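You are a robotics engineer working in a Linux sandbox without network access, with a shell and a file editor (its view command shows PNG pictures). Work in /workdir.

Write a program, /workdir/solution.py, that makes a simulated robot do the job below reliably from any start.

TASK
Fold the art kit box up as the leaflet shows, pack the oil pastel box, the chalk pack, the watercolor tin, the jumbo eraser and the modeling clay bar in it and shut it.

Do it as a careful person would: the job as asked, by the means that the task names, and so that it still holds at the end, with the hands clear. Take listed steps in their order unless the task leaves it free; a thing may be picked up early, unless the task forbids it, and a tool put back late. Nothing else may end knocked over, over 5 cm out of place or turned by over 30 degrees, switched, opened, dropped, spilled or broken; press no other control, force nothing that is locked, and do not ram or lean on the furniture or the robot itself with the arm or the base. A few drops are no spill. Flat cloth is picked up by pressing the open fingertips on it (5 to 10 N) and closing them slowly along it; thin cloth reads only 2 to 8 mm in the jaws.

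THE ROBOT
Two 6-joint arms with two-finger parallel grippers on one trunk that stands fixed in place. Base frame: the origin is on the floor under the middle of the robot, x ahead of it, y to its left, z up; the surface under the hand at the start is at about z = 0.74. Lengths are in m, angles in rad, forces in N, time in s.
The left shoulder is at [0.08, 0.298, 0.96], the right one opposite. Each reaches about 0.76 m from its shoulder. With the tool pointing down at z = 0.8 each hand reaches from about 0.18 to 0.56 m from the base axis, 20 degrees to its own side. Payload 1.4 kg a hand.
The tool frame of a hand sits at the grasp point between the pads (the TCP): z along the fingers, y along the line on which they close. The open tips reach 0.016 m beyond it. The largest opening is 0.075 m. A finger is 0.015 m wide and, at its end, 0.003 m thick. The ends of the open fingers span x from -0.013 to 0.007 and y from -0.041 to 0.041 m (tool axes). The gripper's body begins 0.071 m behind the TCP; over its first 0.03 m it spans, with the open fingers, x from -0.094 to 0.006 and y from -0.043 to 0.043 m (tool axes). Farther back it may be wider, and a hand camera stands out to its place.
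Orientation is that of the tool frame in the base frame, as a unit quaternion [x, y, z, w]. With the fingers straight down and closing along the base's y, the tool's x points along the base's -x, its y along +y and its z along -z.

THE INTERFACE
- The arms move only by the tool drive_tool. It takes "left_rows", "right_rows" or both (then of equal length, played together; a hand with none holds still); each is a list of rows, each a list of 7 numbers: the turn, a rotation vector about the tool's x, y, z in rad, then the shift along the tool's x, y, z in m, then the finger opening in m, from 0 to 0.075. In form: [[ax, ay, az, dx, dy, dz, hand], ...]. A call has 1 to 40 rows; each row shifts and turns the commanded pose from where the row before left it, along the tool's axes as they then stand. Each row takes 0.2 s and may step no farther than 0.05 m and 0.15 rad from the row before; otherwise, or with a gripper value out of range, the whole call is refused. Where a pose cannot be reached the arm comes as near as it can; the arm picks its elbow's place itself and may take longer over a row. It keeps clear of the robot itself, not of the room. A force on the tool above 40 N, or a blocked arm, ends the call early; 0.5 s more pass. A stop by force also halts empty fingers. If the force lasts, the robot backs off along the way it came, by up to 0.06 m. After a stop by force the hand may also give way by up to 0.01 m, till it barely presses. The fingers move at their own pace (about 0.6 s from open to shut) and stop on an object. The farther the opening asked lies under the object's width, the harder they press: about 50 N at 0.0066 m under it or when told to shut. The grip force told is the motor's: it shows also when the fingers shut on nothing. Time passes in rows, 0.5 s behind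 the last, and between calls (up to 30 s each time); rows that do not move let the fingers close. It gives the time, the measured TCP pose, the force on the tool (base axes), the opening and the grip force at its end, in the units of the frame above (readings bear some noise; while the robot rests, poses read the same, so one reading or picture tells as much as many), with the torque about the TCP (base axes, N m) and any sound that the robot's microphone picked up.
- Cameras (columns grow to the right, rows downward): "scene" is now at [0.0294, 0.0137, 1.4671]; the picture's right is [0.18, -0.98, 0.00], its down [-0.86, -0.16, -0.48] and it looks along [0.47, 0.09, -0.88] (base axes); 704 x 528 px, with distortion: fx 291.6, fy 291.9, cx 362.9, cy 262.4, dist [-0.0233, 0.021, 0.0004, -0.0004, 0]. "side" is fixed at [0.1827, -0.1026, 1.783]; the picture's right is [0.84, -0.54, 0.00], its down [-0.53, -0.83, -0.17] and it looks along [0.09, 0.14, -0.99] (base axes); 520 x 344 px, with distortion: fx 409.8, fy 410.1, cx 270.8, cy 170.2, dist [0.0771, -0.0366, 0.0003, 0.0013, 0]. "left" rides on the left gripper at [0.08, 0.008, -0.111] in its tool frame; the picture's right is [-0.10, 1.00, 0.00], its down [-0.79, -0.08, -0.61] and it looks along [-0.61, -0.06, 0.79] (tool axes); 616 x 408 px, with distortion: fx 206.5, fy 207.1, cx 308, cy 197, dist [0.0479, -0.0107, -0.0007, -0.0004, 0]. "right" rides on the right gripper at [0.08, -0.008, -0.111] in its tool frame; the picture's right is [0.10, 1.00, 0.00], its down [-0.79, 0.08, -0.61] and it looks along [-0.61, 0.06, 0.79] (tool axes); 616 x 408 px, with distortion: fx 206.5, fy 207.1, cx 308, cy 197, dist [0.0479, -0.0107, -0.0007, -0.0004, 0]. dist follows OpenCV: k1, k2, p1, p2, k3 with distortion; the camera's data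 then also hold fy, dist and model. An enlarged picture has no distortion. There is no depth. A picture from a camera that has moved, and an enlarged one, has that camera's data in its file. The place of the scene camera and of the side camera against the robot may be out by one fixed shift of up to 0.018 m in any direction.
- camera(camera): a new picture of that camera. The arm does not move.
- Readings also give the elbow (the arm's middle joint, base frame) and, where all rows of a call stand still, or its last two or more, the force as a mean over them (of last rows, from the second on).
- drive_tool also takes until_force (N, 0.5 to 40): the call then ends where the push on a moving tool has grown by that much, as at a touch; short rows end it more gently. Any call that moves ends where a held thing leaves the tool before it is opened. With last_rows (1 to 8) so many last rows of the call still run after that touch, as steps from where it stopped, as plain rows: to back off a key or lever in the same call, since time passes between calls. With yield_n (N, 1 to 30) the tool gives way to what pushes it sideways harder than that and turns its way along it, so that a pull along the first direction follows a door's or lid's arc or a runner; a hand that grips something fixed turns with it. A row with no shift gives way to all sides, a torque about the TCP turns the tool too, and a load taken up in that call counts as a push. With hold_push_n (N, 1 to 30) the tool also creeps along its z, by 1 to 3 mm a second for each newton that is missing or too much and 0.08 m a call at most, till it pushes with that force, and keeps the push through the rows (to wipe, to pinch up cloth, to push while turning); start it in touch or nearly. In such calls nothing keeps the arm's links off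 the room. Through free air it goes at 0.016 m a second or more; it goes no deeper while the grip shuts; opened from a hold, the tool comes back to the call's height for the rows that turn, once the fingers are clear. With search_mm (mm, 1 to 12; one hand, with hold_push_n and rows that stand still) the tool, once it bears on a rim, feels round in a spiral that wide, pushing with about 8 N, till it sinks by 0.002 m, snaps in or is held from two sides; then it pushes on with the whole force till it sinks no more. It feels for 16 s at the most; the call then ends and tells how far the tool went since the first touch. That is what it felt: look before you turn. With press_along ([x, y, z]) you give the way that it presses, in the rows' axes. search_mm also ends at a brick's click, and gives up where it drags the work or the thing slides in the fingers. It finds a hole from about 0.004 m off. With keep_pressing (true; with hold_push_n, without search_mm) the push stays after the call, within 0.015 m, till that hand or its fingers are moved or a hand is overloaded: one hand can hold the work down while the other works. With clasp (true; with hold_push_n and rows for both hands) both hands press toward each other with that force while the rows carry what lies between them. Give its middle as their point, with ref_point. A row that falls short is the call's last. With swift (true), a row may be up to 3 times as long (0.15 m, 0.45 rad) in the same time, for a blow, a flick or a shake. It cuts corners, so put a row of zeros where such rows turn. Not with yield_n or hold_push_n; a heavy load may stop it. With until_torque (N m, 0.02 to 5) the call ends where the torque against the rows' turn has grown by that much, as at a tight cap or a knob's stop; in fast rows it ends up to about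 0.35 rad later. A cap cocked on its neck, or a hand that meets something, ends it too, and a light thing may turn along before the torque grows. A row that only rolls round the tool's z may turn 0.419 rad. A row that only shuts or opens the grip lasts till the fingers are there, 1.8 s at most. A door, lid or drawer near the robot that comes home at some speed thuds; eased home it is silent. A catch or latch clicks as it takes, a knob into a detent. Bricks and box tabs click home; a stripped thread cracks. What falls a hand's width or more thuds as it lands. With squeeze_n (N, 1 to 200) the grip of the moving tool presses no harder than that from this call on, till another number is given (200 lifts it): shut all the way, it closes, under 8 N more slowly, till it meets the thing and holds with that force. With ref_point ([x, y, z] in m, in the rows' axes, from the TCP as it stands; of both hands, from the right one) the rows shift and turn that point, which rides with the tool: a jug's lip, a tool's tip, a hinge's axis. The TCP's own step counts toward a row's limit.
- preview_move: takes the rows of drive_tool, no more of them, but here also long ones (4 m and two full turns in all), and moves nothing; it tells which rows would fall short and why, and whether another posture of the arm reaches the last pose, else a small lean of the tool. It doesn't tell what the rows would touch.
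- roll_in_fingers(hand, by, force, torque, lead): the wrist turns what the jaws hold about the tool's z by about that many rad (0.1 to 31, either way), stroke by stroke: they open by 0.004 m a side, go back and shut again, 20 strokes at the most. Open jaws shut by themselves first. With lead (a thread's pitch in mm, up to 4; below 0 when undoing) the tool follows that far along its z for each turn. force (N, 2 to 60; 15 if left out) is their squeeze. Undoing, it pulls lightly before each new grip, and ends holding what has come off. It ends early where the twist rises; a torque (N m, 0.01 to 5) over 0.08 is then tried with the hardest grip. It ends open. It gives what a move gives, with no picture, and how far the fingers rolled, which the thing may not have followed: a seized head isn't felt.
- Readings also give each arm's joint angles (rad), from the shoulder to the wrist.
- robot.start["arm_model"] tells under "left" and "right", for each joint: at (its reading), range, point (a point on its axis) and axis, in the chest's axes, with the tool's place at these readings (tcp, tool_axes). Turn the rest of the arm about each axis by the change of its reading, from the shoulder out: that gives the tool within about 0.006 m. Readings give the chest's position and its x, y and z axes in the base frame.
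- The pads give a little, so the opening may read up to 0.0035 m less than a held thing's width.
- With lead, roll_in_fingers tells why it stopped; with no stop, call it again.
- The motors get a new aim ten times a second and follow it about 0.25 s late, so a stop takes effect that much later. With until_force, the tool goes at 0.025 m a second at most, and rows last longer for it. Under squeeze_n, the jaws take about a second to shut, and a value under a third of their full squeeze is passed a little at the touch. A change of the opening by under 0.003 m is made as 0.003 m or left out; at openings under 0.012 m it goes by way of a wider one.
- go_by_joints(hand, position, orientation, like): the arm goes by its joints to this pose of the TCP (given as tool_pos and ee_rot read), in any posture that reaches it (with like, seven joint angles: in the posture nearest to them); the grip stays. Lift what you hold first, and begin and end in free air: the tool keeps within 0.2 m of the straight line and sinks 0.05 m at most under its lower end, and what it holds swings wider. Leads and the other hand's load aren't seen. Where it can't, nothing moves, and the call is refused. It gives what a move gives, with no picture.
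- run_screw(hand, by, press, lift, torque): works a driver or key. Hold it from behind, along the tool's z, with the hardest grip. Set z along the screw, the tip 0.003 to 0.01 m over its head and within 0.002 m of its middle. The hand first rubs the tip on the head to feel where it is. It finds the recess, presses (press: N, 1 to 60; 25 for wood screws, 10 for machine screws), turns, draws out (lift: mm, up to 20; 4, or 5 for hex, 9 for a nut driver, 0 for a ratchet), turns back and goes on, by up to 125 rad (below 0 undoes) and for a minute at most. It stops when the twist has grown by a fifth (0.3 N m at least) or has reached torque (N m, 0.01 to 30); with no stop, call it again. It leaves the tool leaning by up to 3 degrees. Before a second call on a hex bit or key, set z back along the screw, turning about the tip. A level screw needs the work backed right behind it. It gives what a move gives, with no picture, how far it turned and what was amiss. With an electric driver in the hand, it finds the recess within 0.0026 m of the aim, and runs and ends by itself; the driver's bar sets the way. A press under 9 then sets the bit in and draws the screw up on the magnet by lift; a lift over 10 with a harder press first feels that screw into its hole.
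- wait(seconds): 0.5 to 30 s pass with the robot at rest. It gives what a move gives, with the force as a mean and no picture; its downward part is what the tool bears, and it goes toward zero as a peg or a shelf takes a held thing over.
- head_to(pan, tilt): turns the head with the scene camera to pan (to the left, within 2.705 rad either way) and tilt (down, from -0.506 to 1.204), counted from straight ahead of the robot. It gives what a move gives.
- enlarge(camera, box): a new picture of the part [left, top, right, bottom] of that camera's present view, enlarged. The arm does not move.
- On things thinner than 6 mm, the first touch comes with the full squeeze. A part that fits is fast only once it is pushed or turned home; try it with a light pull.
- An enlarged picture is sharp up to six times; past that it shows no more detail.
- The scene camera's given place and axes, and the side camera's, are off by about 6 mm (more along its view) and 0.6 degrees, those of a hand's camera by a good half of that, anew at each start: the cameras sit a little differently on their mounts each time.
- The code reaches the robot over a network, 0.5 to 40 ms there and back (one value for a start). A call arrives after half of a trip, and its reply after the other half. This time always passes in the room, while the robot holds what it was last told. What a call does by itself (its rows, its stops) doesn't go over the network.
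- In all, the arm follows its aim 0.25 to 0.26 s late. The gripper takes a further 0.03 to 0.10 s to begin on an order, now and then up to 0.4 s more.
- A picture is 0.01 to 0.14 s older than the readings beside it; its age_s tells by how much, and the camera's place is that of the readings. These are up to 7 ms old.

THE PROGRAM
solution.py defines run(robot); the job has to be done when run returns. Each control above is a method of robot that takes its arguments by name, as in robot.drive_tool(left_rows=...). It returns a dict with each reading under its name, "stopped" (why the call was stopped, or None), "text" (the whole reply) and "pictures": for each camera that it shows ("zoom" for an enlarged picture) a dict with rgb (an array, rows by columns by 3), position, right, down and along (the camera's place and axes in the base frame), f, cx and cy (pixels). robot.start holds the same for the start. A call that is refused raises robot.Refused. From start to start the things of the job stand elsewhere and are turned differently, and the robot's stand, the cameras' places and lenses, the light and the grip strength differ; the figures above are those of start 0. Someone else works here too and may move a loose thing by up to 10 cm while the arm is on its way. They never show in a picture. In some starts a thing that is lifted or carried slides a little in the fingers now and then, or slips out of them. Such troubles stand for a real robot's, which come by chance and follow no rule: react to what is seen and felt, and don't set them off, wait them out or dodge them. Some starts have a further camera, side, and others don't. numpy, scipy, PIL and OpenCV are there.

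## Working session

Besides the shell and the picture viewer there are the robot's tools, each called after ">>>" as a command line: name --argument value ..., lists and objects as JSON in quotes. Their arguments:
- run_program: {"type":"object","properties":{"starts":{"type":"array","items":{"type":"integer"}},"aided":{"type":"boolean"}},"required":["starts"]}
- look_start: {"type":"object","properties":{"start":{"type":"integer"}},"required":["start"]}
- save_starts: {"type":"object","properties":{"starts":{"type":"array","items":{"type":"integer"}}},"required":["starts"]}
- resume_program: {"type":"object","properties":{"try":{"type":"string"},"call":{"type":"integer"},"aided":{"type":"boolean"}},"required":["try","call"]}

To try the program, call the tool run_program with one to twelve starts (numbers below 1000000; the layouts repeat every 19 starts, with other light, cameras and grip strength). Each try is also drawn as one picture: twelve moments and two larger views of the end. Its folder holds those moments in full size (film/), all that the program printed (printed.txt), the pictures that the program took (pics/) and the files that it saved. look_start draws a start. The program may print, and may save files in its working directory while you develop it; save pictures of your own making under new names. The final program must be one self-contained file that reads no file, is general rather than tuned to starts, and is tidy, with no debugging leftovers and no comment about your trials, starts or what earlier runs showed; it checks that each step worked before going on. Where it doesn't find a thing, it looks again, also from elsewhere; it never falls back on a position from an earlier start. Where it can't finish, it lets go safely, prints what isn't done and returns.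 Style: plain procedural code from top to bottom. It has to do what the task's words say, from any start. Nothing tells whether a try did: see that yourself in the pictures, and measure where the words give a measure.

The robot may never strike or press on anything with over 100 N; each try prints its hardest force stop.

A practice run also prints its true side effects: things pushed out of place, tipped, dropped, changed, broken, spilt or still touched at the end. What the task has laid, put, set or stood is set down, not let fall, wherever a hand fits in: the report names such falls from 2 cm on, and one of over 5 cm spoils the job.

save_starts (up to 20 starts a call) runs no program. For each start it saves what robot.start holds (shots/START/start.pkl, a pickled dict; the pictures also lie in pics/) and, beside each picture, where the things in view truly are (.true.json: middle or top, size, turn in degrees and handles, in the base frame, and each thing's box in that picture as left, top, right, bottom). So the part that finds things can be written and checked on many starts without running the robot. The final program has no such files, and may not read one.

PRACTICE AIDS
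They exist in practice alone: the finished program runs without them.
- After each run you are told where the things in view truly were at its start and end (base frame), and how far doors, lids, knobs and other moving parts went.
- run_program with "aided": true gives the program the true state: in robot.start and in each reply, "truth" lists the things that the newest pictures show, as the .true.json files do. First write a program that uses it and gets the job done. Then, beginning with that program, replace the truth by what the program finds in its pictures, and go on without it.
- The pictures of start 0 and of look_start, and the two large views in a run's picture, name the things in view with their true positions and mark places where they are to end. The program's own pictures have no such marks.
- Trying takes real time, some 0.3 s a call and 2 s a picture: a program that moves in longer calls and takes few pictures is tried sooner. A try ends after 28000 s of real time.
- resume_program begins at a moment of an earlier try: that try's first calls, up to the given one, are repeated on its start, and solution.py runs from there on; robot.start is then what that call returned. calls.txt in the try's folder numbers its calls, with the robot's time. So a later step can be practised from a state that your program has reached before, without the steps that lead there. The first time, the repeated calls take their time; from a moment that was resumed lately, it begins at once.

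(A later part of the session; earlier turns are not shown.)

```bash
cd /workdir; grep -v '^[0-9]* \(push\|off\|feel\|down\|grip\|over\|land\) \|^plan\|^way' runs/094_start18/out.txt | cut -c1-170 | sed 's/|right.*|box/|box/; s/|left.*|box/|box/'
```

```text
calibrated t 88.1 scene [  0.2   0.4   0.6  -1.6   3.  -15.1] leaflet [ 0.711 -0.148] 0.44 0
{'kit': '[488 -94]', 'pastel': '[667 253]', 'chalk': '[588 254]', 'watercolor': '[517 233]', 'jumbo': '[452 236]', 'clay': '[396 216]', 'supplies': '[537 241]'} gauge [-9
found 47 {'watercolor': '[513 227]err [5 -2] -2', 'jumbo': '[446 230]err [3 -2] 0', 'pastel': '[661 245]err [3 -4] -2', 'clay': '[392 212]err [5 -0] -3', 'chalk': '[584 2
== 88.1 far {'near': 14}
53 fold |l [-156 2 31] e[-6 2 -7] F[11 0 1] w75 |r [-9 -1 2] e[-4 -1 -1] F[-5 -1 -18] w0 |box [7 8 1] -27 0 near=35
look 0 @59 m0.99 0.479 -0.098 -27 near=13(13) | err [-0 0] 0.0
== 126.7 far {'near': 86, 'near front': -28, 'near back': -28}
65 fold |l [-70 -1 17] e[5 -1 -2] F[4 0 -16] w34 |r [19 0 2] e[-1 0 -1] F[-3 -0 -14] w0 |box [8 8 1] -27 0 near=160 near_front=-77 near_back=-77
look 1 @71 m0.95 0.479 -0.098 -27 near=94(94) near_front=-42(-42) near_back=-42(-42) | err [-1 -0] 0.0
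== 162.1 far move
73 left |l [-177 -78 75] e[-2 1 -2] F[0 -0 0] w30 |box [-62 -30 2] -6 0 near=89
look 2 @77 m0.90 0.401 -0.099 -7  | err [0 1] -0.3
== 179.4 far {'far': 14}
trouble: stopped in row 8 (right hand): the arm was blocked; the commanded pose is now the measured one
look 3 @91 m0.91 0.400 -0.099 -7 far=13(13) | err [-0 1] -0.4
== 211.1 far {'far': 86, 'far front': -28, 'far back': -28}
trouble: stopped in row 10 (left hand): the force on the tool passed its limit at 40 N (the readings are from after the stop); the commanded pose is now the measured one
look 4 @100 m0.87 0.401 -0.099 -6 near=90(74) | err [0 1] -0.1
== 239.0 far {'far': 86, 'far front': -28, 'far back': -28}
107 fold |l [-55 0 5] e[-10 0 1] F[5 0 -14] w0 |r [70 2 17] e[-3 2 -0] F[-4 -0 -16] w35 |box [9 4 1] -6 0 far=160 far_front=-76 far_back=-76
look 5 @114 m0.86 0.401 -0.099 -6 far=94(94) far_front=-43(-42) far_back=-41(-42) near=91(74) | err [0 1] -0.1
== 284.7 far front {'far front': 83}
118 fold |l [103 62 23] e[-0 6 -7] F[-0 -0 1] w17 |r [-1 -9 6] e[-1 1 4] F[1 1 -13] w0 |box [9 4 1] -6 0 far=90 far_front=156
look 6 @124 m0.86 0.400 -0.098 -6 far=88(87) far_front=81(81) near=91(75) | err [-0 1] 0.0
== 308.6 near back {'near back': 83}
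128 fold |l [-4 9 4] e[-4 -1 -1] F[0 0 -11] w0 |r [-102 -63 30] e[3 -2 -0] F[-0 0 0] w17 |box [9 5 1] -6 0 near=94 near_back=163
look 7 @134 m0.91 0.401 -0.098 -6 near_back=84(85) | err [-0 1] 0.1
== 332.4 near front {'near front': 83}
138 fold |l [-106 58 30] e[-1 1 0] F[0 -1 -0] w17 |r [-1 -8 3] e[-1 2 1] F[1 0 -12] w0 |box [9 4 1] -6 0 near_front=160
look 8 @144 m0.91 0.401 -0.098 -6 near_front=83(83) | err [0 0] 0.1
== 356.2 far back {'far back': 83}
148 fold |l [-5 8 5] e[-5 -2 0] F[1 0 -13] w0 |r [106 -55 29] e[1 -1 -1] F[-0 0 -1] w17 |box [9 4 1] -6 0 far_back=159
look 9 @154 m0.89 0.400 -0.098 -6 far_back=83(83) | err [-0 1] 0.1
== 386.2 inner {'front': 10, 'top': 4, 'inner': 3}
160 fold |l [-2 117 78] e[-2 -53 2] F[0 -2 -2] w75 |r [-2 31 4] e[-2 1 2] F[1 5 -18] w0 |box [9 4 1] -6 0 top=5 inner=-2
look 10 @166 m0.90 0.401 -0.098 -6 front=1(0) top=0(5) inner=2(-2) | err [-0 1] 0.1
== 413.0 inner {'front': 10, 'top': 4, 'inner': 3}
172 fold |l [-30 150 70] e[-5 -20 -8] F[-0 -6 1] w75 |r [-3 31 3] e[-3 1 1] F[1 4 -17] w0 |box [9 4 1] -6 0 front=16 top=54 inner=14
look 11 @178 m0.90 0.401 -0.098 -6 front=3(2) top=21(24) inner=3(1) | err [0 1] -0.0
== 437.1 inner {'front': 10, 'top': 54, 'inner': 3}
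184 fold |l [-5 143 5] e[-5 -2 1] F[0 0 -7] w2 |r [-2 -24 5] e[-2 1 4] F[1 2 -16] w0 |box [9 4 1] -6 0 far=85 front=2 top=101 inner=8
look 12 @191 m0.83 0.400 -0.098 -6 front=11(10) top=52(54) inner=1(1) | err [-0 0] -0.1
== 468.0 inner {'front': 43, 'top': 55, 'inner': 3}
195 fold |l [-2 91 43] e[-2 -9 5] F[-0 -5 1] w75 |r [-1 -40 3] e[-1 -0 2] F[1 3 -18] w0 |box [9 4 1] -6 0 far_front=95 near_front=94 front=91
look 13 @201 m0.85 0.401 -0.098 -6 front=46(44) top=50(53) inner=2(1) far_front=81(95) | err [0 0] -0.1
== 502.2 inner {'far': 90, 'near': 90, 'far front': 90, 'near front': 90, 'front': 90, 'top': 82, 'inner': 97}
205 fold |l [-37 93 20] e[-12 -1 -6] F[2 0 -4] w13 |r [-2 -46 5] e[-2 -1 3] F[1 2 -19] w0 |box [11 3 1] -6 0 near=91 far_front=90 near_front=90 front=90 top=70 inner=110
   ! 206 ['heard: click, click']
206 seat |l [-38 96 20] e[-13 -1 -6] F[2 -0 -6] w16 |r [-2 -46 5] e[-2 -1 3] F[1 2 -19] w0 |box [11 3 1] -6 0 top=80 inner=100
207 seat |l [-38 98 21] e[-13 -2 -6] F[2 -1 -9] w19 |r [-2 -46 5] e[-2 -1 3] F[1 2 -19] w0 |box [11 3 1] -6 0 
208 seat |l [-38 101 22] e[-13 -2 -6] F[2 -1 -11] w22 |r [-2 -46 5] e[-2 -1 3] F[1 2 -19] w0 |box [11 3 1] -6 0 
209 seat |l [-35 104 16] e[-10 -1 -12] F[2 -1 -10] w25 |r [-2 -46 5] e[-2 -1 3] F[1 2 -19] w0 |box [11 3 1] -6 0 top=82 inner=99
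210 seat |l [-34 106 17] e[-9 -0 -11] F[1 -1 -4] w27 |r [-2 -46 5] e[-2 -1 3] F[1 2 -19] w0 |box [11 3 1] -6 0 inner=98
look 14 @216 m0.86 0.403 -0.099 -6 front=89(90) top=84(82) inner=99(97) far=90(90) far_front=96(90) near=92(90) near_front=-2(90) | err [0 1] -0.0
== 535.8 back {'back': 4, 'lid': 5}
222 fold |l [-5 -23 4] e[-5 -3 0] F[0 -1 -15] w0 |r [-1 -305 157] e[-1 5 -2] F[-0 4 -1] w75 |box [9 4 1] -6 0 back=13 flap=3
look 15 @228 m0.86 0.403 -0.099 -6 back=-0(-0) lid=5(5) far_front=96(90) near_front=-2(90) | err [0 1] -0.0
== 559.7 back {'back': 30, 'lid': 27}
232 fold |l [-6 2 4] e[-6 -3 -0] F[1 0 -20] w0 |box [9 4 1] -6 0 far=89 near_back=88 back=57 flap=-6
look 16 @238 m0.85 0.403 -0.099 -6 back=20(20) lid=20(21) far_front=96(90) near_front=-1(90) | err [1 1] -0.3
== 587.7 back move
240 left |r [122 -27 72] e[-3 -4 -4] F[-1 0 3] w30 |box [26 21 1] -27 0 far=90 top=83 lid=21
look 17 @244 m0.87 0.422 -0.085 -28 far_front=96(90) near_front=-1(90) | err [0 -0] -0.2
== 605.3 back {'back': 42, 'lid': 27}
249 fold |l [-2 6 5] e[-2 -4 1] F[0 -2 -19] w0 |r [1 -92 39] e[1 1 -1] F[-1 7 1] w0 |box [7 8 1] -27 0 far_back=90 near_back=90 back=90 lid=27
look 18 @255 m0.85 0.422 -0.084 -27 back=42(42) lid=24(24) far_front=96(90) near_front=-1(90) near_back=84(90) | err [0 0] -0.0
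== 638.1 far wing {'far wing': 70, 'back': np.float64(42.294121404451595)}
259 fold |l [-6 8 3] e[-6 -2 -1] F[0 0 -19] w0 |r [90 -166 164] e[1 -0 -1] F[0 -0 -0] w2 |box [7 7 1] -27 0 lid=26 far_wing=129 flap=-7
look 19 @265 m0.85 0.421 -0.084 -27 back=42(41) far_wing=71(71) far_front=96(90) near_front=-1(90) near_back=85(90) | err [-1 0] -0.1
== 669.3 far wing {'far wing': 100, 'back': np.float64(41.973809083359924)}
269 fold |l [-7 -25 4] e[-7 -5 0] F[2 1 -20] w0 |r [89 -189 160] e[4 -6 -2] F[-1 2 -2] w5 |box [6 6 1] -29 0 back=40 far_wing=172 flap=-3
look 20 @276 m0.90 0.419 -0.085 -30 back=43(40) far_wing=99(98) far_front=81(90) near_front=92(90) | err [-0 -0] -0.2
== 694.7 near wing {'near wing': 70, 'back': np.float64(42.67900743898788)}
280 fold |l [-6 -25 3] e[-6 -5 -0] F[0 1 -20] w0 |r [-87 -173 161] e[2 -1 -3] F[-1 -1 2] w2 |box [7 8 1] -29 0 near_wing=128
look 21 @287 m0.75 0.420 -0.085 -30 back=44(42) far_front=82(90) near_wing=68(70) near_front=82(90) | err [-0 0] -0.2
== 732.5 near wing {'near wing': 100, 'back': np.float64(44.25639887726483)}
291 fold |l [-55 -54 4] e[-5 -4 -0] F[-2 1 -18] w0 |r [-84 -186 152] e[1 -1 -1] F[-3 -2 2] w0 |box [6 7 1] -29 0 back=44 lid=25
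look 22 @298 m0.79 0.419 -0.085 -30 back=44(42) far_front=81(90) near_wing=68(70) near_front=104(90) | err [1 0] -0.3
== 769.3 near wing {'near wing': 100, 'back': np.float64(44.47753067477973)}
302 fold |l [-55 -54 4] e[-5 -4 0] F[-2 1 -19] w0 |r [-83 -178 161] e[2 -0 1] F[-1 -1 1] w0 |box [6 7 1] -29 0 back=47 lid=27
look 23 @309 m0.81 0.419 -0.085 -30 back=43(43) far_front=81(90) near_wing=72(70) near_front=104(90) | err [-0 1] -0.3
== 805.5 near wing {'near wing': 100, 'back': np.float64(42.92875108024765)}
313 fold |l [-56 -53 3] e[-6 -3 -1] F[-2 1 -18] w0 |r [-92 -176 158] e[-7 -2 -3] F[2 1 -1] w4 |box [7 7 1] -29 0 lid=28 near_wing=172
look 24 @320 m0.80 0.419 -0.085 -30 back=44(42) far_front=82(90) far_back=88(86) near_wing=96(98) near_front=104(90) | err [1 1] -0.2
== 841.6 flap {'back': 12, 'lid': 24, 'flap': 62}
324 fold |l [-4 -14 4] e[-4 -4 -0] F[0 0 -11] w0 |r [-0 -286 91] e[-0 2 -3] F[0 0 2] w2 |box [6 7 1] -29 0 near_back=85 back=2 lid=23 flap=112
look 25 @330 m0.86 0.418 -0.086 -30 back=8(5) lid=17(20) flap=58(56) far_front=81(90) near_front=104(90) | err [-0 -1] -0.2
found 331 {'watercolor': '[512 227]err [5 -2] -6', 'jumbo': '[446 230]err [4 -2] 0', 'pastel': '[661 245]err [4 -4] -1', 'clay': '[392 212]err [6 -0] -4', 'chalk': '[584 
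found 332 {} missing set()
== 880.1 loose ['chalk pack', 'watercolor tin', 'modeling clay bar', 'oil pastel box', 'jumbo eraser']
seen chalk pack [-1 2] err [5 -1] -1
seen watercolor tin [3 3] err [2 -3] 0
seen watercolor tin [24 22] err [4 1] -1
seen watercolor tin [2 -4] err [6 -3] -1
seen modeling clay bar [0 1] err [6 1] -2
seen jumbo eraser [1 2] err [5 -1] -1
366 dragged |l [-67 322 35] e[-4 2 -4] F[1 -0 -1] w0 |box [7 7 1] -29 0 
look 26 @370 m0.87 0.418 -0.086 -30 far_front=81(90) near_front=104(90) | err [-1 1] -0.2
found 371 {'pastel': '[534 226]err [6 -3] -1'} missing set()
found 372 {'watercolor': '[461 -69]err [-3 -1] -1', 'clay': '[403 -150]err [-1 1] -1', 'jumbo': '[388 -18]err [2 -1] -1', 'chalk': '[438 -113]err [-2 -0] -1'} missing set
== 1010.8 loose ['oil pastel box']
seen oil pastel box [-1 -2] err [5 -5] -1
look 27 @383 m0.87 0.418 -0.086 -30 far_front=81(90) near_front=104(90) | err [-1 0] -0.3
found 384 {} missing set()
found 385 {'watercolor': '[461 -69]err [-3 -1] -1', 'jumbo': '[387 -17]err [1 -0] 0', 'pastel': '[350 -76]err [-0 1] -2', 'clay': '[403 -150]err [-1 1] -2', 'chalk': '[43
== 1043.1 loose []
== 1043.1 lid move
387 left |r [113 29 74] e[-2 -0 -1] F[0 -0 1] w30 |box [11 17 1] -19 0 far=90
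look 28 @392 m0.78 0.427 -0.079 -20 far_front=96(90) far_back=80(83) near_front=92(90) | err [0 0] -0.4
== 1059.3 lid {'back': 89, 'lid': 92, 'flap': 87}
395 lid |l [-5 91 32] e[-5 -4 -4] F[1 -1 1] w0 |r [18 -58 77] e[-2 2 -2] F[-0 1 -3] w52 |box [8 5 1] -19 0 far_back=90 back=90 lid=56
397 tuck |l [-2 80 118] e[-2 -1 -9] F[0 -0 -0] w0 |r [18 -57 77] e[-2 3 -3] F[-0 1 -1] w52 |box [8 5 1] -19 0 lid=57 flap=79
398 tuck |l [-3 70 110] e[-3 -6 -11] F[-0 -2 -0] w0 |r [18 -55 77] e[-2 5 -3] F[-0 2 0] w52 |box [8 6 1] -19 0 flap=98
399 tuck |l [-8 57 105] e[-8 -13 -8] F[1 -3 1] w0 |r [19 -50 80] e[-1 9 2] F[-0 4 -0] w52 |box [7 11 1] -18 0 lid=53 flap=119
400 tuck |l [-9 57 86] e[-9 -18 -1] F[1 -3 1] w0 |r [18 -46 76] e[-2 10 3] F[-0 5 -4] w52 |box [6 13 1] -17 0 lid=60 flap=126
401 tuck |l [-9 59 65] e[-9 -20 8] F[1 -3 1] w0 |r [18 -43 70] e[-2 10 4] F[0 5 -6] w52 |box [6 13 1] -17 0 lid=68 flap=130
403 press |l [-9 80 42] e[-9 15 -15] F[1 -2 -4] w0 |r [19 -46 64] e[-1 6 5] F[1 -0 -10] w52 |box [6 13 1] -17 0 back=86 lid=80 flap=103
404 leave |l [-1 69 113] e[-1 4 -8] F[1 -1 1] w0 |r [16 -54 106] e[-4 -2 -3] F[0 -1 1] w52 |box [7 10 1] -18 0 far_back=89 near_back=89 back=76 lid=56 far_wing=97 flap=71
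look 29 @408 m0.96 0.428 -0.076 -19 back=51(76) lid=45(46) flap=74(71) far_front=96(90) far_back=80(89) | err [0 -1] -0.4
== 1108.3 lid {'back': 89, 'lid': 92, 'flap': 87}
411 lid |l [-3 91 33] e[-3 -4 -3] F[1 -1 1] w0 |r [-1 -60 78] e[-1 1 -2] F[-0 1 -3] w52 |box [8 5 1] -18 0 back=84 lid=65
413 tuck |l [-2 73 115] e[-2 -4 -6] F[0 -0 0] w0 |r [-1 -59 75] e[-1 2 -4] F[-0 1 -0] w51 |box [8 5 1] -18 0 lid=68 flap=75
414 tuck |l [-3 69 111] e[-3 -7 -9] F[-0 -2 -1] w0 |r [-1 -58 75] e[-1 2 -4] F[-0 3 1] w52 |box [7 6 1] -18 0 flap=88
415 tuck |l [-7 59 106] e[-7 -10 -8] F[1 -4 1] w0 |r [-0 -52 78] e[-0 7 -0] F[-1 4 0] w51 |box [8 12 1] -17 0 back=86 lid=61 flap=118
416 tuck |l [-9 58 90] e[-9 -17 3] F[2 -4 1] w0 |r [-0 -47 76] e[-0 9 3] F[-0 5 -4] w52 |box [8 12 1] -17 0 far_back=90 back=90 flap=129
417 tuck |l [-9 58 66] e[-9 -20 9] F[1 -3 1] w0 |r [-1 -44 70] e[-1 9 4] F[0 5 -5] w52 |box [8 12 1] -17 0 near_back=90 lid=69 flap=133
419 press |l [-1 66 59] e[-1 1 3] F[1 -1 -8] w0 |r [1 -49 56] e[1 3 -3] F[0 -2 -6] w52 |box [7 14 1] -17 0 lid=91 flap=6
420 leave |l [-0 65 115] e[-0 0 -6] F[0 -0 1] w0 |r [-4 -52 108] e[-4 0 -1] F[0 -1 2] w51 |box [7 14 1] -17 0 back=86 lid=74 flap=30
look 30 @424 m0.95 0.429 -0.070 -18 back=51(86) lid=52(54) flap=28(31) far_front=96(90) far_back=80(89) | err [0 -1] -0.7
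== 1151.4 lid {'back': 89, 'lid': 92, 'flap': 87}
427 lid |l [-19 106 31] e[1 11 -4] F[1 -5 -1] w0 |r [5 -70 89] e[5 -10 10] F[0 12 -11] w52 |box [13 22 1] -15 0 far_back=100 near_back=98 front=90 back=66 lid=58
429 tuck |l [-21 86 131] e[-1 0 -10] F[1 -0 -1] w0 |r [3 -54 90] e[3 6 10] F[-0 2 -3] w52 |box [9 37 1] -15 0 front=90
430 tuck |l [-25 64 110] e[-5 -12 -11] F[1 -1 1] w0 |r [2 -49 90] e[2 11 10] F[-0 1 -2] w52 |box [9 43 1] -15 0 
431 tuck |l [-28 47 109] e[-8 -22 -4] F[2 -1 1] w0 |r [1 -43 90] e[1 16 11] F[-0 2 -1] w52 |box [8 49 1] -15 0 far_back=100 near_back=100
432 tuck |l [-27 49 94] e[-7 -27 7] F[1 -1 0] w0 |r [0 -38 88] e[0 18 16] F[-0 4 -6] w52 |box [7 54 1] -16 0 back=67
433 tuck |l [-26 50 72] e[-6 -28 15] F[1 -1 1] w0 |r [-1 -33 85] e[-1 20 19] F[1 5 -9] w52 |box [6 61 1] -16 0 
435 press |l [-29 75 26] e[-9 10 -31] F[1 -0 -0] w0 |r [-12 -73 32] e[-12 -21 -27] F[0 -0 1] w52 |box [5 63 1] -16 0 
436 leave |l [-20 67 116] e[-0 2 -5] F[1 -1 -1] w0 |r [-1 -56 105] e[-1 -5 -4] F[-0 -0 2] w52 |box [6 65 1] -16 0 lid=52
look 31 @441 m0.93 0.447 -0.011 -17 back=48(52) lid=56(52) flap=33(31) far_back=88(87) | err [1 3] -0.5
== 1195.1 lid move
443 left |l [-104 -61 73] e[-2 2 -3] F[1 -1 -1] w30 |box [13 -82 1] -22 0 inner=96
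look 32 @447 m0.93 0.428 -0.095 -23  | err [0 2] -0.2
== 1219.0 lid {'back': 89, 'lid': 92, 'flap': 87}
450 lid |l [-1 108 28] e[-1 13 -8] F[1 -5 -1] w0 |r [3 -69 90] e[3 -9 10] F[0 13 -12] w52 |box [10 23 1] -22 0 far_back=95 near_back=93 front=90 top=84 back=66 lid=57
452 tuck |l [-2 86 127] e[-2 0 -12] F[2 -1 -0] w0 |r [0 -56 86] e[0 4 6] F[0 3 -3] w52 |box [8 39 1] -21 0 front=90
453 tuck |l [-10 63 104] e[-10 -13 -17] F[1 -1 1] w0 |r [1 -52 86] e[1 8 6] F[-0 2 -2] w51 |box [8 44 1] -21 0 
454 tuck |l [-13 44 106] e[-13 -26 -7] F[2 -1 1] w0 |r [0 -46 86] e[0 13 8] F[-0 2 -0] w51 |box [8 50 1] -21 0 far_back=96 near_back=94
455 tuck |l [-12 46 93] e[-12 -30 6] F[1 -1 1] w0 |r [0 -40 85] e[0 15 12] F[-0 4 -6] w52 |box [7 56 1] -21 0 
456 tuck |l [-10 46 73] e[-10 -32 16] F[2 -1 0] w0 |r [1 -35 83] e[1 18 17] F[0 5 -9] w52 |box [7 63 1] -21 0 back=67
458 press |l [-21 75 21] e[-21 10 -36] F[1 0 0] w0 |r [-5 -72 35] e[-5 -20 -24] F[-0 0 -1] w51 |box [7 65 1] -22 0 
459 leave |l [-1 68 114] e[-1 3 -7] F[1 -1 0] w0 |r [-0 -57 106] e[-0 -5 -3] F[-0 0 1] w51 |box [7 65 1] -21 0 lid=52
look 33 @464 m0.94 0.451 -0.041 -22 back=51(52) lid=53(52) flap=32(32) far_front=96(90) near_front=100(90) | err [0 1] -0.7
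== 1262.5 lid move
466 left |l [-112 -35 74] e[-2 2 -3] F[1 -1 -1] w30 |box [5 -44 1] -25 0 
look 34 @470 m0.87 0.428 -0.089 -26 far_front=96(90) near_front=100(90) | err [0 -1] -1.0
== 1287.1 lid {'back': 89, 'lid': 92, 'flap': 87}
473 lid |l [0 110 25] e[0 15 -11] F[2 -5 -1] w0 |r [1 -69 87] e[1 -9 7] F[0 13 -12] w52 |box [10 26 1] -25 0 far_back=102 near_back=96 front=90 back=66 lid=58
475 tuck |l [-4 87 127] e[-4 1 -13] F[1 -1 -0] w0 |r [-0 -57 85] e[-0 3 5] F[0 3 -3] w52 |box [9 40 1] -25 0 front=90
476 tuck |l [-12 63 104] e[-12 -14 -17] F[1 -1 1] w0 |r [1 -53 85] e[1 7 5] F[-0 3 -2] w52 |box [9 45 1] -25 0 far_back=100
477 tuck |l [-15 42 105] e[-15 -28 -8] F[1 -1 2] w0 |r [2 -47 86] e[2 12 8] F[-0 3 -1] w52 |box [9 50 1] -25 0 far_back=98 near_back=95
478 tuck |l [-14 44 93] e[-14 -32 6] F[1 -1 1] w0 |r [2 -40 85] e[2 16 12] F[0 4 -5] w52 |box [9 57 1] -25 0 
479 tuck |l [-11 45 70] e[-11 -33 13] F[1 -1 1] w0 |r [3 -35 82] e[3 18 16] F[0 5 -9] w52 |box [8 63 1] -24 0 
481 press |l [-28 75 21] e[-28 10 -36] F[1 -0 -1] w0 |r [-9 -76 32] e[-9 -25 -27] F[-0 0 -1] w52 |box [7 66 1] -24 0 
482 leave |l [-0 69 116] e[-0 4 -5] F[2 -2 -1] w0 |r [1 -57 105] e[1 -6 -4] F[-1 0 2] w52 |box [8 67 1] -24 0 back=52 lid=52
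look 35 @487 m0.94 0.457 -0.035 -25 back=49(52) lid=55(52) flap=41(32) far_front=104(90) near_front=100(90) | err [1 1] -0.6
== 1331.9 lid move
489 left |l [-114 -47 75] e[-2 4 -1] F[1 -1 -2] w30 |box [5 -61 1] -26 0 
look 36 @493 m0.87 0.425 -0.098 -27 back=54(51) lid=48(52) flap=38(32) far_front=104(90) near_front=100(90) | err [0 -1] -0.7
TROUBLE 493 could not fold: lid
end t 1358.5
box 0.435 -0.093 -26 far=89 near=91 far_front=90 near_front=90 far_back=87 near_back=88 front=90 top=84 inner=95 back=51 lid=52 far_wing=97 near_wing=96 flap=32 {'kit': '
```

```bash
cd /workdir; for s in 9 10 12; do echo; echo == $s;  grep -v '^[0-9]* \(push\|off\|feel\|fold\|seat\) \|^plan' runs/094_start$s/out.txt | cut -c1-170 | tail -22; done
```

```text
== 9
look 19 @255 m0.85 0.407 -0.069 -25 top=93(81) inner=2(98) back=14(18) lid=25(24) flap=20(0) far_wing=18(0) far_front=-51(90) far_back=83(84) near_wing=8(0) near_back=92(
trouble: no posture found
look 20 @259 m0.84 0.407 -0.069 -25 top=93(81) inner=2(98) flap=20(0) far_wing=18(0) far_front=-51(90) near_wing=8(0) near_back=92(85) | err [1 -3] -0.4
trouble: no posture found
look 21 @263 m0.84 0.407 -0.069 -25 top=94(81) inner=2(98) flap=19(0) far_wing=17(0) far_front=-51(90) near_wing=7(0) near_back=92(85) | err [1 -3] -0.3
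trouble: no posture found
look 22 @268 m0.85 0.407 -0.068 -25 top=95(81) inner=2(98) flap=17(0) far_wing=16(0) far_front=-52(90) far_back=89(84) near_wing=11(0) near_back=92(85) | err [1 -2] -0.5
trouble: no posture found
look 23 @273 m0.85 0.408 -0.068 -25 top=96(81) inner=2(98) flap=14(0) far_wing=15(0) far_front=-52(90) near_wing=11(0) near_front=85(90) | err [1 -1] -0.5
trouble: no posture found
look 24 @277 m0.84 0.408 -0.068 -25 top=96(81) inner=2(98) flap=14(0) far_wing=15(0) far_front=-52(90) near_wing=11(0) | err [1 -1] -0.5
trouble: no posture found
look 25 @282 m0.86 0.408 -0.068 -25 top=98(81) inner=2(98) flap=12(0) far_wing=14(0) far_front=-52(90) near_wing=9(0) | err [1 -1] -0.6
trouble: no posture found
look 26 @286 m0.85 0.408 -0.068 -25 top=98(81) inner=2(98) flap=12(0) far_wing=14(0) far_front=-52(90) near_wing=9(0) | err [1 -1] -0.5
trouble: no posture found
look 27 @290 m0.85 0.408 -0.067 -25 top=98(81) inner=2(98) flap=11(0) far_wing=13(0) far_front=-52(90) near_wing=9(0) | err [1 -1] -0.6
trouble: no posture found
look 28 @294 m0.85 0.408 -0.067 -25 top=98(81) inner=2(98) flap=11(0) far_wing=13(0) far_front=-52(90) near_wing=9(0) | err [1 -1] -0.6
TROUBLE 294 could not fold: far wing, near wing
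end t 978.3
box 0.408 -0.071 -26 far=90 near=90 far_front=90 near_front=90 far_back=84 near_back=85 front=90 top=81 inner=98 back=18 lid=24 {'kit': '[408 -71]', 'pastel': '[494 243]'

== 10
look 5 @101 m0.98 0.397 -0.166 7  | err [0 1] 0.2
== 294.2 near move
103 left |r [106 7 74] e[0 -4 -2] F[0 1 -0] w30 |box [-0 -11 2] -355 0 
look 6 @107 m0.98 0.396 -0.167 7  | err [0 0] 0.2
== 320.8 near move
109 left |r [106 7 73] e[-1 -3 -3] F[-0 0 2] w30 |box [-0 -10 2] -355 0 
look 7 @113 m0.97 0.395 -0.167 6  | err [-0 1] 0.0
== 346.4 near move
115 left |r [108 9 74] e[-1 -1 -2] F[-0 0 1] w30 |box [1 -11 2] -355 0 
look 8 @119 m0.98 0.395 -0.167 7  | err [-0 0] 0.3
== 373.3 near {'near': 14}
trouble: no way for the arms: left hand would fall short: row 2 (row 2: the arm would meet the robot's body; short by 0.007 m and 0.017 rad; no clear posture reaches the 
look 9 @129 m0.98 0.395 -0.167 7  | err [-0 0] 0.4
== 398.7 near move
131 left |r [110 9 70] e[1 -2 -6] F[-1 1 4] w30 |box [4 -12 2] -354 0 near_front=1
look 10 @135 m0.98 0.398 -0.167 7  | err [0 1] 0.1
== 424.8 near move
137 left |r [102 -15 71] e[-0 -3 -4] F[-1 1 5] w30 |box [-5 -23 1] -353 0 
look 11 @141 m0.98 0.395 -0.181 8  | err [0 0] 0.2
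TROUBLE 141 could not fold: far, near
end t 451.8
box 0.396 -0.191 7 far=92 far_front=-39 near_front=1 far_back=-43 {'kit': '[396 -191]', 'pastel': '[239 100]', 'chalk': '[318 92]', 'watercolor': '[390 107]', 'jumbo': '[

== 12
trouble: no way for the arms: right hand would fall short: row 1 (row 1: the arm would meet the other arm; short by 0.013 m and 0.017 rad; another posture of the arm reac
LOOK FAILED
look 7 @73 m1.00 0.397 -0.173 -0  | err [2 -1] -0.2
== 192.3 far {'far': 86, 'far front': -28, 'far back': -28}
trouble: no way for the arms: right hand would fall short: row 1 (row 1: the arm would meet the other arm; short by 0.013 m and 0.017 rad; another posture of the arm reac
LOOK FAILED
look 8 @73 m1.00 0.397 -0.173 -0  | err [2 -1] -0.2
== 192.3 far move
trouble: no way for the arms: right hand would fall short: row 1 (row 1: the arm would meet the other arm; short by 0.013 m and 0.017 rad; another posture of the arm reac
LOOK FAILED
look 9 @73 m1.00 0.397 -0.173 -0  | err [2 -1] -0.2
== 192.3 far move
trouble: no way for the arms: right hand would fall short: row 1 (row 1: the arm would meet the other arm; short by 0.013 m and 0.017 rad; another posture of the arm reac
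LOOK FAILED
look 10 @73 m1.00 0.397 -0.173 -0  | err [2 -1] -0.2
== 192.3 far move
trouble: no way for the arms: right hand would fall short: row 1 (row 1: the arm would meet the other arm; short by 0.013 m and 0.017 rad; another posture of the arm reac
LOOK FAILED
look 11 @73 m1.00 0.397 -0.173 -0  | err [2 -1] -0.2
TROUBLE 73 could not fold: far, near
end t 192.3
box 0.404 -0.181 -1 far=15 {'kit': '[404 -181]', 'pastel': '[580 148]', 'chalk': '[501 160]', 'watercolor': '[429 147]', 'jumbo': '[364 159]', 'clay': '[307 146]', 'suppl
```

```bash
cd /workdir; for s in 9 10 12 18; do ls -l --time-style=full-iso runs/094_start$s | awk '{print substr($7,1,8), $9}' | tr '\n' ' '; echo; done; ls -l --time-style=full-iso runs/094_start18/pics | awk '{print substr($7,1,8), $9}' | grep png | sed -n '1~25p'; head -c 600 runs/094_start18/printed.txt; tail -3 runs/094_start18/calls.txt | cut -c1-200; grep -c . runs/094_start18/calls.txt; awk '{print $2}' runs/094_start18/calls.txt | head -5; du -sh runs; df -h /workdir | tail -1
```

```text
  00:00:00 calls.txt 06:04:23 film 00:00:00 film.png 06:03:14 log.pkl 06:03:14 looks.pkl 06:03:14 out.txt 06:03:12 pics 05:11:22 printed.txt 05:11:22 solution.py 06:03:14 views.pkl 
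  00:00:00 calls.txt 05:29:42 film 00:00:00 film.png 05:28:52 log.pkl 05:28:52 looks.pkl 05:28:52 out.txt 05:28:51 pics 05:11:24 printed.txt 05:11:24 solution.py 05:28:52 views.pkl 
  00:00:00 calls.txt 05:18:20 film 00:00:00 film.png 05:17:52 log.pkl 05:17:52 looks.pkl 05:17:52 out.txt 05:16:22 pics 05:11:23 printed.txt 05:11:23 solution.py 05:17:52 views.pkl 
  00:00:00 calls.txt 06:16:15 film 00:00:00 film.png 06:14:04 log.pkl 06:14:05 looks.pkl 06:14:05 out.txt 06:14:02 pics 05:11:24 printed.txt 05:11:23 solution.py 06:14:05 views.pkl 
00:00:00 000_left.png
00:00:00 072_zoom.png
00:00:00 248_zoom.png
00:00:00 421_zoom.png
00:00:00 544_zoom.png
00:00:00 674_zoom.png
00:00:00 833_zoom.png
826 1358.5 s enlarge
827 1358.5 s enlarge
828 1358.6 s enlarge
828
0.1
5.0
6.2
6.2
6.2
1.9G	runs
/dev/vda        252G  4.0G   78G   5% /
```

```bash
cd /workdir; grep -v '^[0-9]* \(off\|feel\|seat\) ' runs/094_start12/out.txt | cut -c1-330 | head -22; echo; grep -v '^[0-9]* \(push\|off\|feel\|fold\|seat\) ' runs/094_start10/out.txt | cut -c1-200 | head -32
```

```text
calibrated t 97.8 scene [ -0.3  -0.6  -0.5  -8.8  -0.  -11.5] leaflet [ 0.67  -0.204] 0.44 -4
{'kit': '[463 -250]', 'pastel': '[580 148]', 'chalk': '[501 160]', 'watercolor': '[429 147]', 'jumbo': '[364 159]', 'clay': '[307 146]', 'supplies': '[449 153]'} gauge [-7 10]
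found 48 {'watercolor': '[416 154]err [-6 -3] 1', 'jumbo': '[352 165]err [-5 -4] 0', 'chalk': '[489 168]err [-5 -2] 1', 'clay': '[294 152]err [-6 -4] -1', 'pastel': '[566 157]err [-7 -1] 1'} missing set()
== 97.8 far move
plan drag right [-0 -70 17] [-77 80 0] [[-0.79, 0.56, -0.25], [-0.0, -0.41, -0.91]]
50 dragged |r [-77 8 16] e[-0 -2 -2] F[0 0 0] w0 |box [-51 58 1] -1 0 
look 0 @54 m1.00 0.397 -0.173 -0  | err [1 0] -0.3
== 130.2 far {'far': 14}
plan 1.68 right [136 7 16] [[0.21, 0.97, 0.14], [-0.07, 0.16, -0.98]] [-20.   0.   3.] [[0.91, 0.37, 0.17], [0.24, -0.14, -0.96]]
60 push |l [-23 -2 5] e[-3 -2 2] F[6 -1 -19] w0 |r [167 3 0] e[3 3 3] F[-10 -0 -2] w75 |box [8 -9 1] -1 0 
61 fold |l [-24 -2 5] e[-4 -2 2] F[6 -1 -19] w0 |r [156 3 33] e[6 3 -0] F[-12 -1 -1] w75 |box [8 -9 1] -1 0 far=39
look 1 @68 m1.00 0.397 -0.173 -0 far=15(15) | err [1 0] -0.3
== 173.5 far {'far': 86, 'far front': -28, 'far back': -28}
plan 1.1 right [134 7 17] [[-0.21, -0.97, -0.14], [-0.07, 0.16, -0.98]] [-20.   0.   3.] [[0.5, 0.87, -0.0], [0.56, -0.32, -0.77]]
trouble: stopped in row 10 (left hand): the arm was blocked; the commanded pose is now the measured one
LOOK FAILED
look 2 @73 m1.00 0.397 -0.173 -0  | err [2 -1] -0.2
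== 192.3 far {'far': 86, 'far front': -28, 'far back': -28}
plan 1.58 right [134 7 17] [[-0.2, -0.94, -0.28], [-0.05, 0.29, -0.96]] [-20.   0.   3.] [[0.72, 0.68, 0.13], [0.35, -0.2, -0.91]]
trouble: no way for the arms: right hand would fall short: row 1 (row 1: the arm would meet the other arm; short by 0.013 m and 0.017 rad; another posture of the arm reaches the last pose)
LOOK FAILED
look 3 @73 m1.00 0.397 -0.173 -0  | err [2 -1] -0.2

calibrated t 93.1 scene [  0.1  -0.4  -1.    7.3   6.2 -10.3] leaflet [ 0.559 -0.14 ] 0.62 10
{'kit': '[347 -227]', 'pastel': '[243 96]', 'chalk': '[321 84]', 'watercolor': '[394 97]', 'jumbo': '[458 86]', 'clay': '[516 98]', 'supplies': '[373 91]'} gauge [-1 9]
found 47 {'pastel': '[235 100]err [-7 -5] 1', 'clay': '[503 110]err [-12 3] -1', 'watercolor': '[382 105]err [-11 -1] 2', 'jumbo': '[446 95]err [-11 0] 1', 'chalk': '[312 91]err [-8 -2] 1'} missing se
== 93.1 far {'far': 14}
plan 1.25 right [136 7 16] [[-0.21, -0.97, -0.14], [-0.07, 0.16, -0.98]] [-20.   0.   3.] [[0.75, 0.66, 0.09], [0.24, -0.14, -0.96]]
look 0 @62 m0.77 0.347 -0.218 -24 far=16(16) | err [0 1] -0.0
== 139.1 far {'far': 86, 'far front': -28, 'far back': -28}
plan 0.87 right [134 7 18] [[-0.21, -0.97, -0.14], [-0.07, 0.16, -0.98]] [-20.   0.   3.] [[0.22, 0.97, -0.13], [0.35, -0.2, -0.91]]
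look 1 @77 m0.76 0.346 -0.218 -24 far=95(94) far_front=-44(-43) far_back=-43(-43) | err [0 1] -0.1
== 187.5 near move
plan carry right [109 -0 75]
79 left |r [108 140 74] e[-3 1 -1] F[0 -0 0] w30 |box [37 61 2] -355 0 far=92 far_front=-39
look 2 @83 m0.97 0.403 -0.167 7  | err [-0 0] 0.5
== 213.5 near move
plan carry right [110 0 75]
85 left |r [98 9 73] e[-1 -2 -3] F[-0 1 1] w30 |box [-3 -10 2] -355 0 
look 3 @89 m0.97 0.399 -0.166 6  | err [0 1] 0.1
== 240.3 near move
plan carry right [110 -0 75]
91 left |r [104 8 74] e[-0 -3 -1] F[0 1 -0] w30 |box [-0 -11 2] -355 0 
look 4 @95 m0.98 0.398 -0.166 6  | err [-0 1] 0.1
== 267.3 near move
plan carry right [110 0 75]
97 left |r [104 9 72] e[-1 -2 -3] F[-0 0 2] w30 |box [-0 -11 2] -355 0 far=91
look 5 @101 m0.98 0.397 -0.166 7  | err [0 1] 0.2
== 294.2 near move
plan carry right [110 0 75]
103 left |r [106 7 74] e[0 -4 -2] F[0 1 -0] w30 |box [-0 -11 2] -355 0 
look 6 @107 m0.98 0.396 -0.167 7  | err [0 0] 0.2
== 320.8 near move
plan carry right [110 0 75]
109 left |r [106 7 73] e[-1 -3 -3] F[-0 0 2] w30 |box [-0 -10 2] -355 0 
```

```bash
cd /workdir; grep -A4 '^== \(179\|211\|239\|669\|732\|769\|805\)' runs/094_start18/out.txt | cut -c1-200; cat src/a_arm.py | sed -n 22,175p
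```

```text
== 179.4 far {'far': 14}
plan 1.66 right [136 7 16] [[-0.2, -0.94, -0.26], [-0.05, 0.27, -0.96]] [30.  0.  3.] [[0.1, 0.99, 0.09], [0.64, 0.0, -0.77]]
82 feel |r [170 -1 -3] e[-3 -1 -3] F[-0 0 -4] w75 |box [10 4 1] -6 0 
83 push |l [28 1 5] e[-2 1 1] F[6 0 -18] w0 |r [167 2 -1] e[3 2 3] F[-10 -1 -1] w75 |box [10 4 1] -6 0 
trouble: stopped in row 8 (right hand): the arm was blocked; the commanded pose is now the measured one
--
== 211.1 far {'far': 86, 'far front': -28, 'far back': -28}
plan 1.24 right [135 7 15] [[-0.2, -0.94, -0.28], [-0.05, 0.29, -0.96]] [-45.   0.   3.] [[0.75, 0.66, 0.09], [0.24, -0.14, -0.96]]
trouble: stopped in row 10 (left hand): the force on the tool passed its limit at 40 N (the readings are from after the stop); the commanded pose is now the measured one
look 4 @100 m0.87 0.401 -0.099 -6 near=90(74) | err [0 1] -0.1
== 239.0 far {'far': 86, 'far front': -28, 'far back': -28}
plan 2.2 right [135 7 14] [[-0.2, -0.94, -0.28], [-0.05, 0.29, -0.96]] [-45.   0.   3.] [[0.75, 0.66, 0.09], [0.24, -0.14, -0.96]]
105 push |l [-55 0 5] e[-10 0 1] F[5 0 -14] w0 |r [164 1 -1] e[1 1 1] F[-5 -0 -1] w75 |box [9 4 1] -6 0 far=10 near=68
107 fold |l [-55 0 5] e[-10 0 1] F[5 0 -14] w0 |r [70 2 17] e[-3 2 -0] F[-4 -0 -16] w35 |box [9 4 1] -6 0 far=160 far_front=-76 far_back=-76
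109 off |l [-54 0 8] e[-9 0 -6] F[1 -0 -1] w0 |r [132 0 46] e[-0 0 0] F[-0 0 0] w40 |box [9 4 1] -6 0 far=94 near=72 far_front=-42 far_back=-42
--
== 669.3 far wing {'far wing': 100, 'back': np.float64(41.973809083359924)}
plan 1.06 right [151 -202 202] [[-1.0, 0.0, 0.0], [0.0, 0.42, -0.91]] [  0. -20.   3.] [[-0.73, 0.63, -0.27], [0.24, -0.14, -0.96]]
268 push |l [-5 -24 4] e[-5 -4 -0] F[2 0 -20] w0 |r [132 -162 167] e[-1 -2 -4] F[-0 0 1] w52 |box [7 7 1] -27 0 near_back=86
269 fold |l [-7 -25 4] e[-7 -5 0] F[2 1 -20] w0 |r [89 -189 160] e[4 -6 -2] F[-1 2 -2] w5 |box [6 6 1] -29 0 back=40 far_wing=172 flap=-3
271 off |l [-8 -24 9] e[-8 -4 -5] F[0 0 1] w0 |box [6 6 1] -29 0 far_wing=98
--
== 732.5 near wing {'near wing': 100, 'back': np.float64(44.25639887726483)}
plan 1.77 right [-151 -207 192] [[0.87, -0.24, 0.44], [0.5, 0.41, -0.76]] [-50. -50.   3.] [[-0.93, 0.34, -0.14], [0.12, -0.07, -0.99]]
290 push |l [-55 -54 4] e[-5 -4 -0] F[-2 1 -18] w0 |r [-132 -163 165] e[1 -0 1] F[-1 -1 0] w52 |box [6 7 1] -29 0 lid=20
291 fold |l [-55 -54 4] e[-5 -4 -0] F[-2 1 -18] w0 |r [-84 -186 152] e[1 -1 -1] F[-3 -2 2] w0 |box [6 7 1] -29 0 back=44 lid=25
293 off |l [-60 -50 6] e[-10 0 -8] F[0 0 3] w0 |box [6 7 1] -29 0 back=42
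--
== 769.3 near wing {'near wing': 100, 'back': np.float64(44.47753067477973)}
plan 1.62 right [-151 -197 201] [[0.97, -0.1, 0.24], [0.26, 0.39, -0.88]] [-50. -50.   3.] [[-0.93, 0.34, -0.14], [0.12, -0.07, -0.99]]
301 push |l [-55 -54 4] e[-5 -4 0] F[-2 1 -19] w0 |r [-132 -155 171] e[1 -0 0] F[-1 -1 2] w51 |box [6 7 1] -29 0 
302 fold |l [-55 -54 4] e[-5 -4 0] F[-2 1 -19] w0 |r [-83 -178 161] e[2 -0 1] F[-1 -1 1] w0 |box [6 7 1] -29 0 back=47 lid=27
304 off |l [-56 -50 12] e[-6 -0 -1] F[1 -0 -0] w0 |box [6 7 1] -29 0 back=43
--
== 805.5 near wing {'near wing': 100, 'back': np.float64(42.92875108024765)}
plan 1.4 right [-151 -191 202] [[0.97, -0.1, 0.24], [0.26, 0.36, -0.9]] [-50. -50.   3.] [[-0.93, 0.34, -0.14], [0.12, -0.07, -0.99]]
312 push |l [-56 -53 3] e[-6 -3 -1] F[-2 1 -18] w0 |r [-133 -151 170] e[-0 -1 -0] F[-0 -0 -0] w52 |box [7 7 1] -29 0 lid=25
313 fold |l [-56 -53 3] e[-6 -3 -1] F[-2 1 -18] w0 |r [-92 -176 158] e[-7 -2 -3] F[2 1 -1] w4 |box [7 7 1] -29 0 lid=28 near_wing=172
315 off |l [-60 -50 6] e[-10 -0 -8] F[0 0 3] w0 |box [7 7 1] -29 0 back=42 near_wing=98
SAG = np.radians([0, 0.1, 0.1, 0.5, 0, 0])                  # the same under the arm's own weight
LAG = np.radians([0.32, 0.8, 0.55, 0.45, 0.45, 0.42])       # by which friction holds a joint back
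TIP = np.array([0.001, 0, 0.016])                           # end of the shut fingers, tool axes
TABLE = 0.74
U, V, Z = np.eye(3)

# Balls that fill an arm: link (0 tool, 1 wrist, 2 forearm, 3 upper arm), middle and radius in mm, and
# 1 if there is a mirrored twin, 2 if both ride on the fingers.
BALLS = np.array([
    (0, 4, 4, 14, 5, 2), (0, 3, 2, -15, 6, 2), (0, 6, 6, -35, 9, 2), (0, -33, -1, -32, 11, 2),
    (0, -99, 7, -65, 6, 2), (0, 8, 19, -59, 5, 2), (0, -91, 44, -70, 7, 1), (0, -45, 51, -70, 10, 1),
    (0, 0, 46, -67, 5, 1), (0, -44, 0, -100, 26, 0), (0, -46, 0, -159, 36, 0), (0, 92, 0, -122, 17, 0),
    (0, 52, 0, -113, 15, 0), (1, -2, 0, 14, 53, 0), (1, 14, 0, 68, 29, 0), (1, -74, 0, 85, 30, 0),
    (1, -68, 0, 53, 36, 0), (1, -84, 19, 79, 18, 1), (1, -40, 17, 99, 18, 1), (1, -39, 14, 23, 22, 1),
    (2, -68, 18, 228, 35, 1), (2, -58, 0, 180, 40, 0), (2, -60, 0, 120, 37, 0), (2, -58, 0, 60, 40, 0),
    (2, -40, 0, 5, 48, 0), (2, -2, 0, 6, 66, 0), (3, 0, 0, 170, 48, 0), (3, 0, 0, 110, 48, 0),
    (3, 0, 0, 55, 48, 0), (3, 0, 0, 0, 48, 0)], float)
MIRROR = np.r_[np.ones(len(BALLS)), -np.ones((BALLS[:, 5] > 0).sum())]
BALLS = np.r_[BALLS, BALLS[BALLS[:, 5] > 0]]
RADII = BALLS[:, 4] / 1000


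def turn(axis, angle):
    """Rotation matrices about a coordinate axis (0, 1 or 2)."""
    c, s = np.cos(angle), np.sin(angle)
    i, j = (axis + 1) % 3, (axis + 2) % 3
    R = np.zeros(np.shape(angle) + (3, 3))
    R[..., axis, axis] = 1
    R[..., i, i] = R[..., j, j] = c
    R[..., i, j], R[..., j, i] = -s, s
    return R


def pose(R, p):
    T = np.zeros(np.broadcast_shapes(np.shape(R)[:-2], np.shape(p)[:-1]) + (4, 4))
    T[..., :3, :3], T[..., :3, 3], T[..., 3, 3] = R, p, 1
    return T


def carry(T, p):
    """Points p, given in the frame T, in the frame that T is given in."""
    return (T[..., :3, :3] @ np.asarray(p, float)[..., None])[..., 0] + T[..., :3, 3]


def unit(v):
    return np.asarray(v, float) / np.linalg.norm(v, axis=-1, keepdims=True)


def swing(degrees, start, toward=Z):
    """The direction `start`, turned by so many degrees toward another, square to it."""
    a = np.radians(degrees)
    return np.cos(a) * np.asarray(start, float) + np.sin(a) * np.asarray(toward, float)


def heading(degrees):
    return swing(degrees, U, V)


def axes(z, x):
    """Tool axes with the fingers along z and x as near to the given one as can be."""
    z = unit(z)
    y = unit(np.cross(z, x))
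    return np.stack([np.cross(y, z), y, np.broadcast_to(z, y.shape)], -1)


def chain(hand, q):
    """For joint angles q: a point on each joint's axis, the axes, and the tool's pose."""
    a = q * SIGN[hand]
    R1 = turn(2, a[..., 0])
    R2 = R1 @ turn(1, a[..., 1])
    R3 = R2 @ turn(1, a[..., 2])
    R4 = R3 @ turn(1, a[..., 3])
    R5 = R4 @ turn(0, SIGN[hand][4] * (q[..., 4] - np.pi / 2))
    R6 = R5 @ turn(2, a[..., 5])
    shoulder = ROOT[hand] + R1 @ [0.02, 0, 0]
    elbow = shoulder + R2 @ [0, 0, 0.264]
    bend = elbow + R3 @ [-0.06, 0, 0.245]
    wrist = bend + R4 @ [0, 0, 0.074]
    points = np.stack([ROOT[hand] + 0 * wrist, shoulder, elbow, bend, wrist, wrist], -2)
    lines = np.stack([R1[..., 2], R1[..., 1], R1[..., 1], R1[..., 1], R4[..., 0], R5[..., 2]], -2)
    return points, lines * SIGN[hand][:, None], pose(R6, wrist + R6 @ WRIST_TO_TCP)


def tool_at(hand, q):
    return chain(hand, q)[2]


def joints_for(hand, T):
    """Joint angles, elbow up, for tool poses T; the arm is straight where it cannot reach."""
    R = T[..., :3, :3]
    w = T[..., :3, 3] - R @ WRIST_TO_TCP - ROOT[hand]
    yaw = np.arctan2(w[..., 1], w[..., 0])
    M = turn(2, -yaw) @ R
    pitch = np.arctan2(M[..., 0, 2], M[..., 2, 2]) % (2 * np.pi)
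    r = np.hypot(w[..., 0], w[..., 1]) - 0.02 - 0.074 * np.sin(pitch)
    z = w[..., 2] - 0.074 * np.cos(pitch)
    upper, fore = 0.264, np.hypot(0.245, 0.06)
    b = np.arccos(np.clip((r * r + z * z - upper ** 2 - fore ** 2) / (2 * upper * fore), -1, 1))
    q2 = np.arctan2(r, z) - np.arctan2(fore * np.sin(b), upper + fore * np.cos(b))
    q3 = b + np.arctan2(0.06, 0.245)
    q = np.stack([yaw, q2, q3, pitch - q2 - q3, -np.arcsin(np.clip(M[..., 1, 2], -1, 1)),
                  np.arctan2(M[..., 1, 0], M[..., 1, 1])], -1)
    return q * SIGN[hand] + [0, 0, 0, 0, np.pi / 2, 0]


def margin(q):
    """How far (rad) the joints are from their limits and from a straight arm."""
    return np.minimum(np.minimum(q - LOW, HIGH - q).min(-1), (q[..., 2] - 0.39) / 2)


def weight_torques(hand, q):
    points, lines, T = chain(hand, q)
    middles = np.stack([(points[..., k, :] + points[..., k + 1, :]) / 2 for k in (1, 2, 3, 4)]
                       + [carry(T, [-0.044, 0, -0.09])], -2)
    masses = np.array([1.24, 0.85, 0.46, 0.35, 0.65]) * (np.arange(6)[:, None] <= np.arange(1, 6))
    moments = np.cross(middles[..., None, :, :] - points[..., None, :], -9.81 * Z)
    return np.einsum('jk,...jki,...ji->...j', masses, moments, lines)


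def push_torques(hand, q, at, load):
    """Joint torques for a force at the tool point `at` and a moment (six numbers)."""
    points, lines, T = chain(hand, q)
    arms = np.cross(lines, carry(T, at)[..., None, :] - points)
    return (np.concatenate([arms, lines], -1) * load[..., None, :]).sum(-1)


def balls(hand, q, opening):
    """Middles of the balls that fill the arm."""
    points, _, T = chain(hand, q)
    R1, pitch = turn(2, SIGN[hand][0] * q[..., 0]), np.cumsum(q[..., 1:4], -1)
    links = np.stack([T] + [pose(R1 @ turn(1, pitch[..., k - 1]), points[..., k, :]) for k in (3, 2, 1)], -3)
    c = np.broadcast_to(BALLS[:, 1:4] / 1000, q.shape[:-1] + (len(BALLS), 3)).copy()
    c[..., 1] = (c[..., 1] + (BALLS[:, 5] == 2) * np.asarray(opening)[..., None] / 2) * MIRROR
    return carry(links[..., BALLS[:, 0].astype(int), :, :], c)


def trunk_gap(c):
    """Room between an arm's balls and the robot's own stand, and between its hand and its upper arm."""
    dx, dz = c[..., 0] - 0.165, c[..., 2] - 0.872
    stand = np.where((dx > 0) & (dz > 0), np.hypot(dx, dz), np.maximum(dx, dz))
    hand, upper = BALLS[:, 0] < 2, BALLS[:, 0] == 3
    folded = np.linalg.norm(c[..., hand, None, :] - c[..., None, upper, :], axis=-1).min(-1) - 0.04
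    return np.minimum((stand - RADII)[..., ~upper].min(-1), (folded - RADII[hand]).min(-1))


def arm_gap(a, b):
    """Room between each arm posture in a and all of the other arm's postures in b."""
    d = cdist(a.reshape(-1, 3), b.reshape(-1, 3)) - np.tile(RADII, len(b))
    return (d.min(1).reshape(len(a), -1) - RADII).min(1) + 0.008
```

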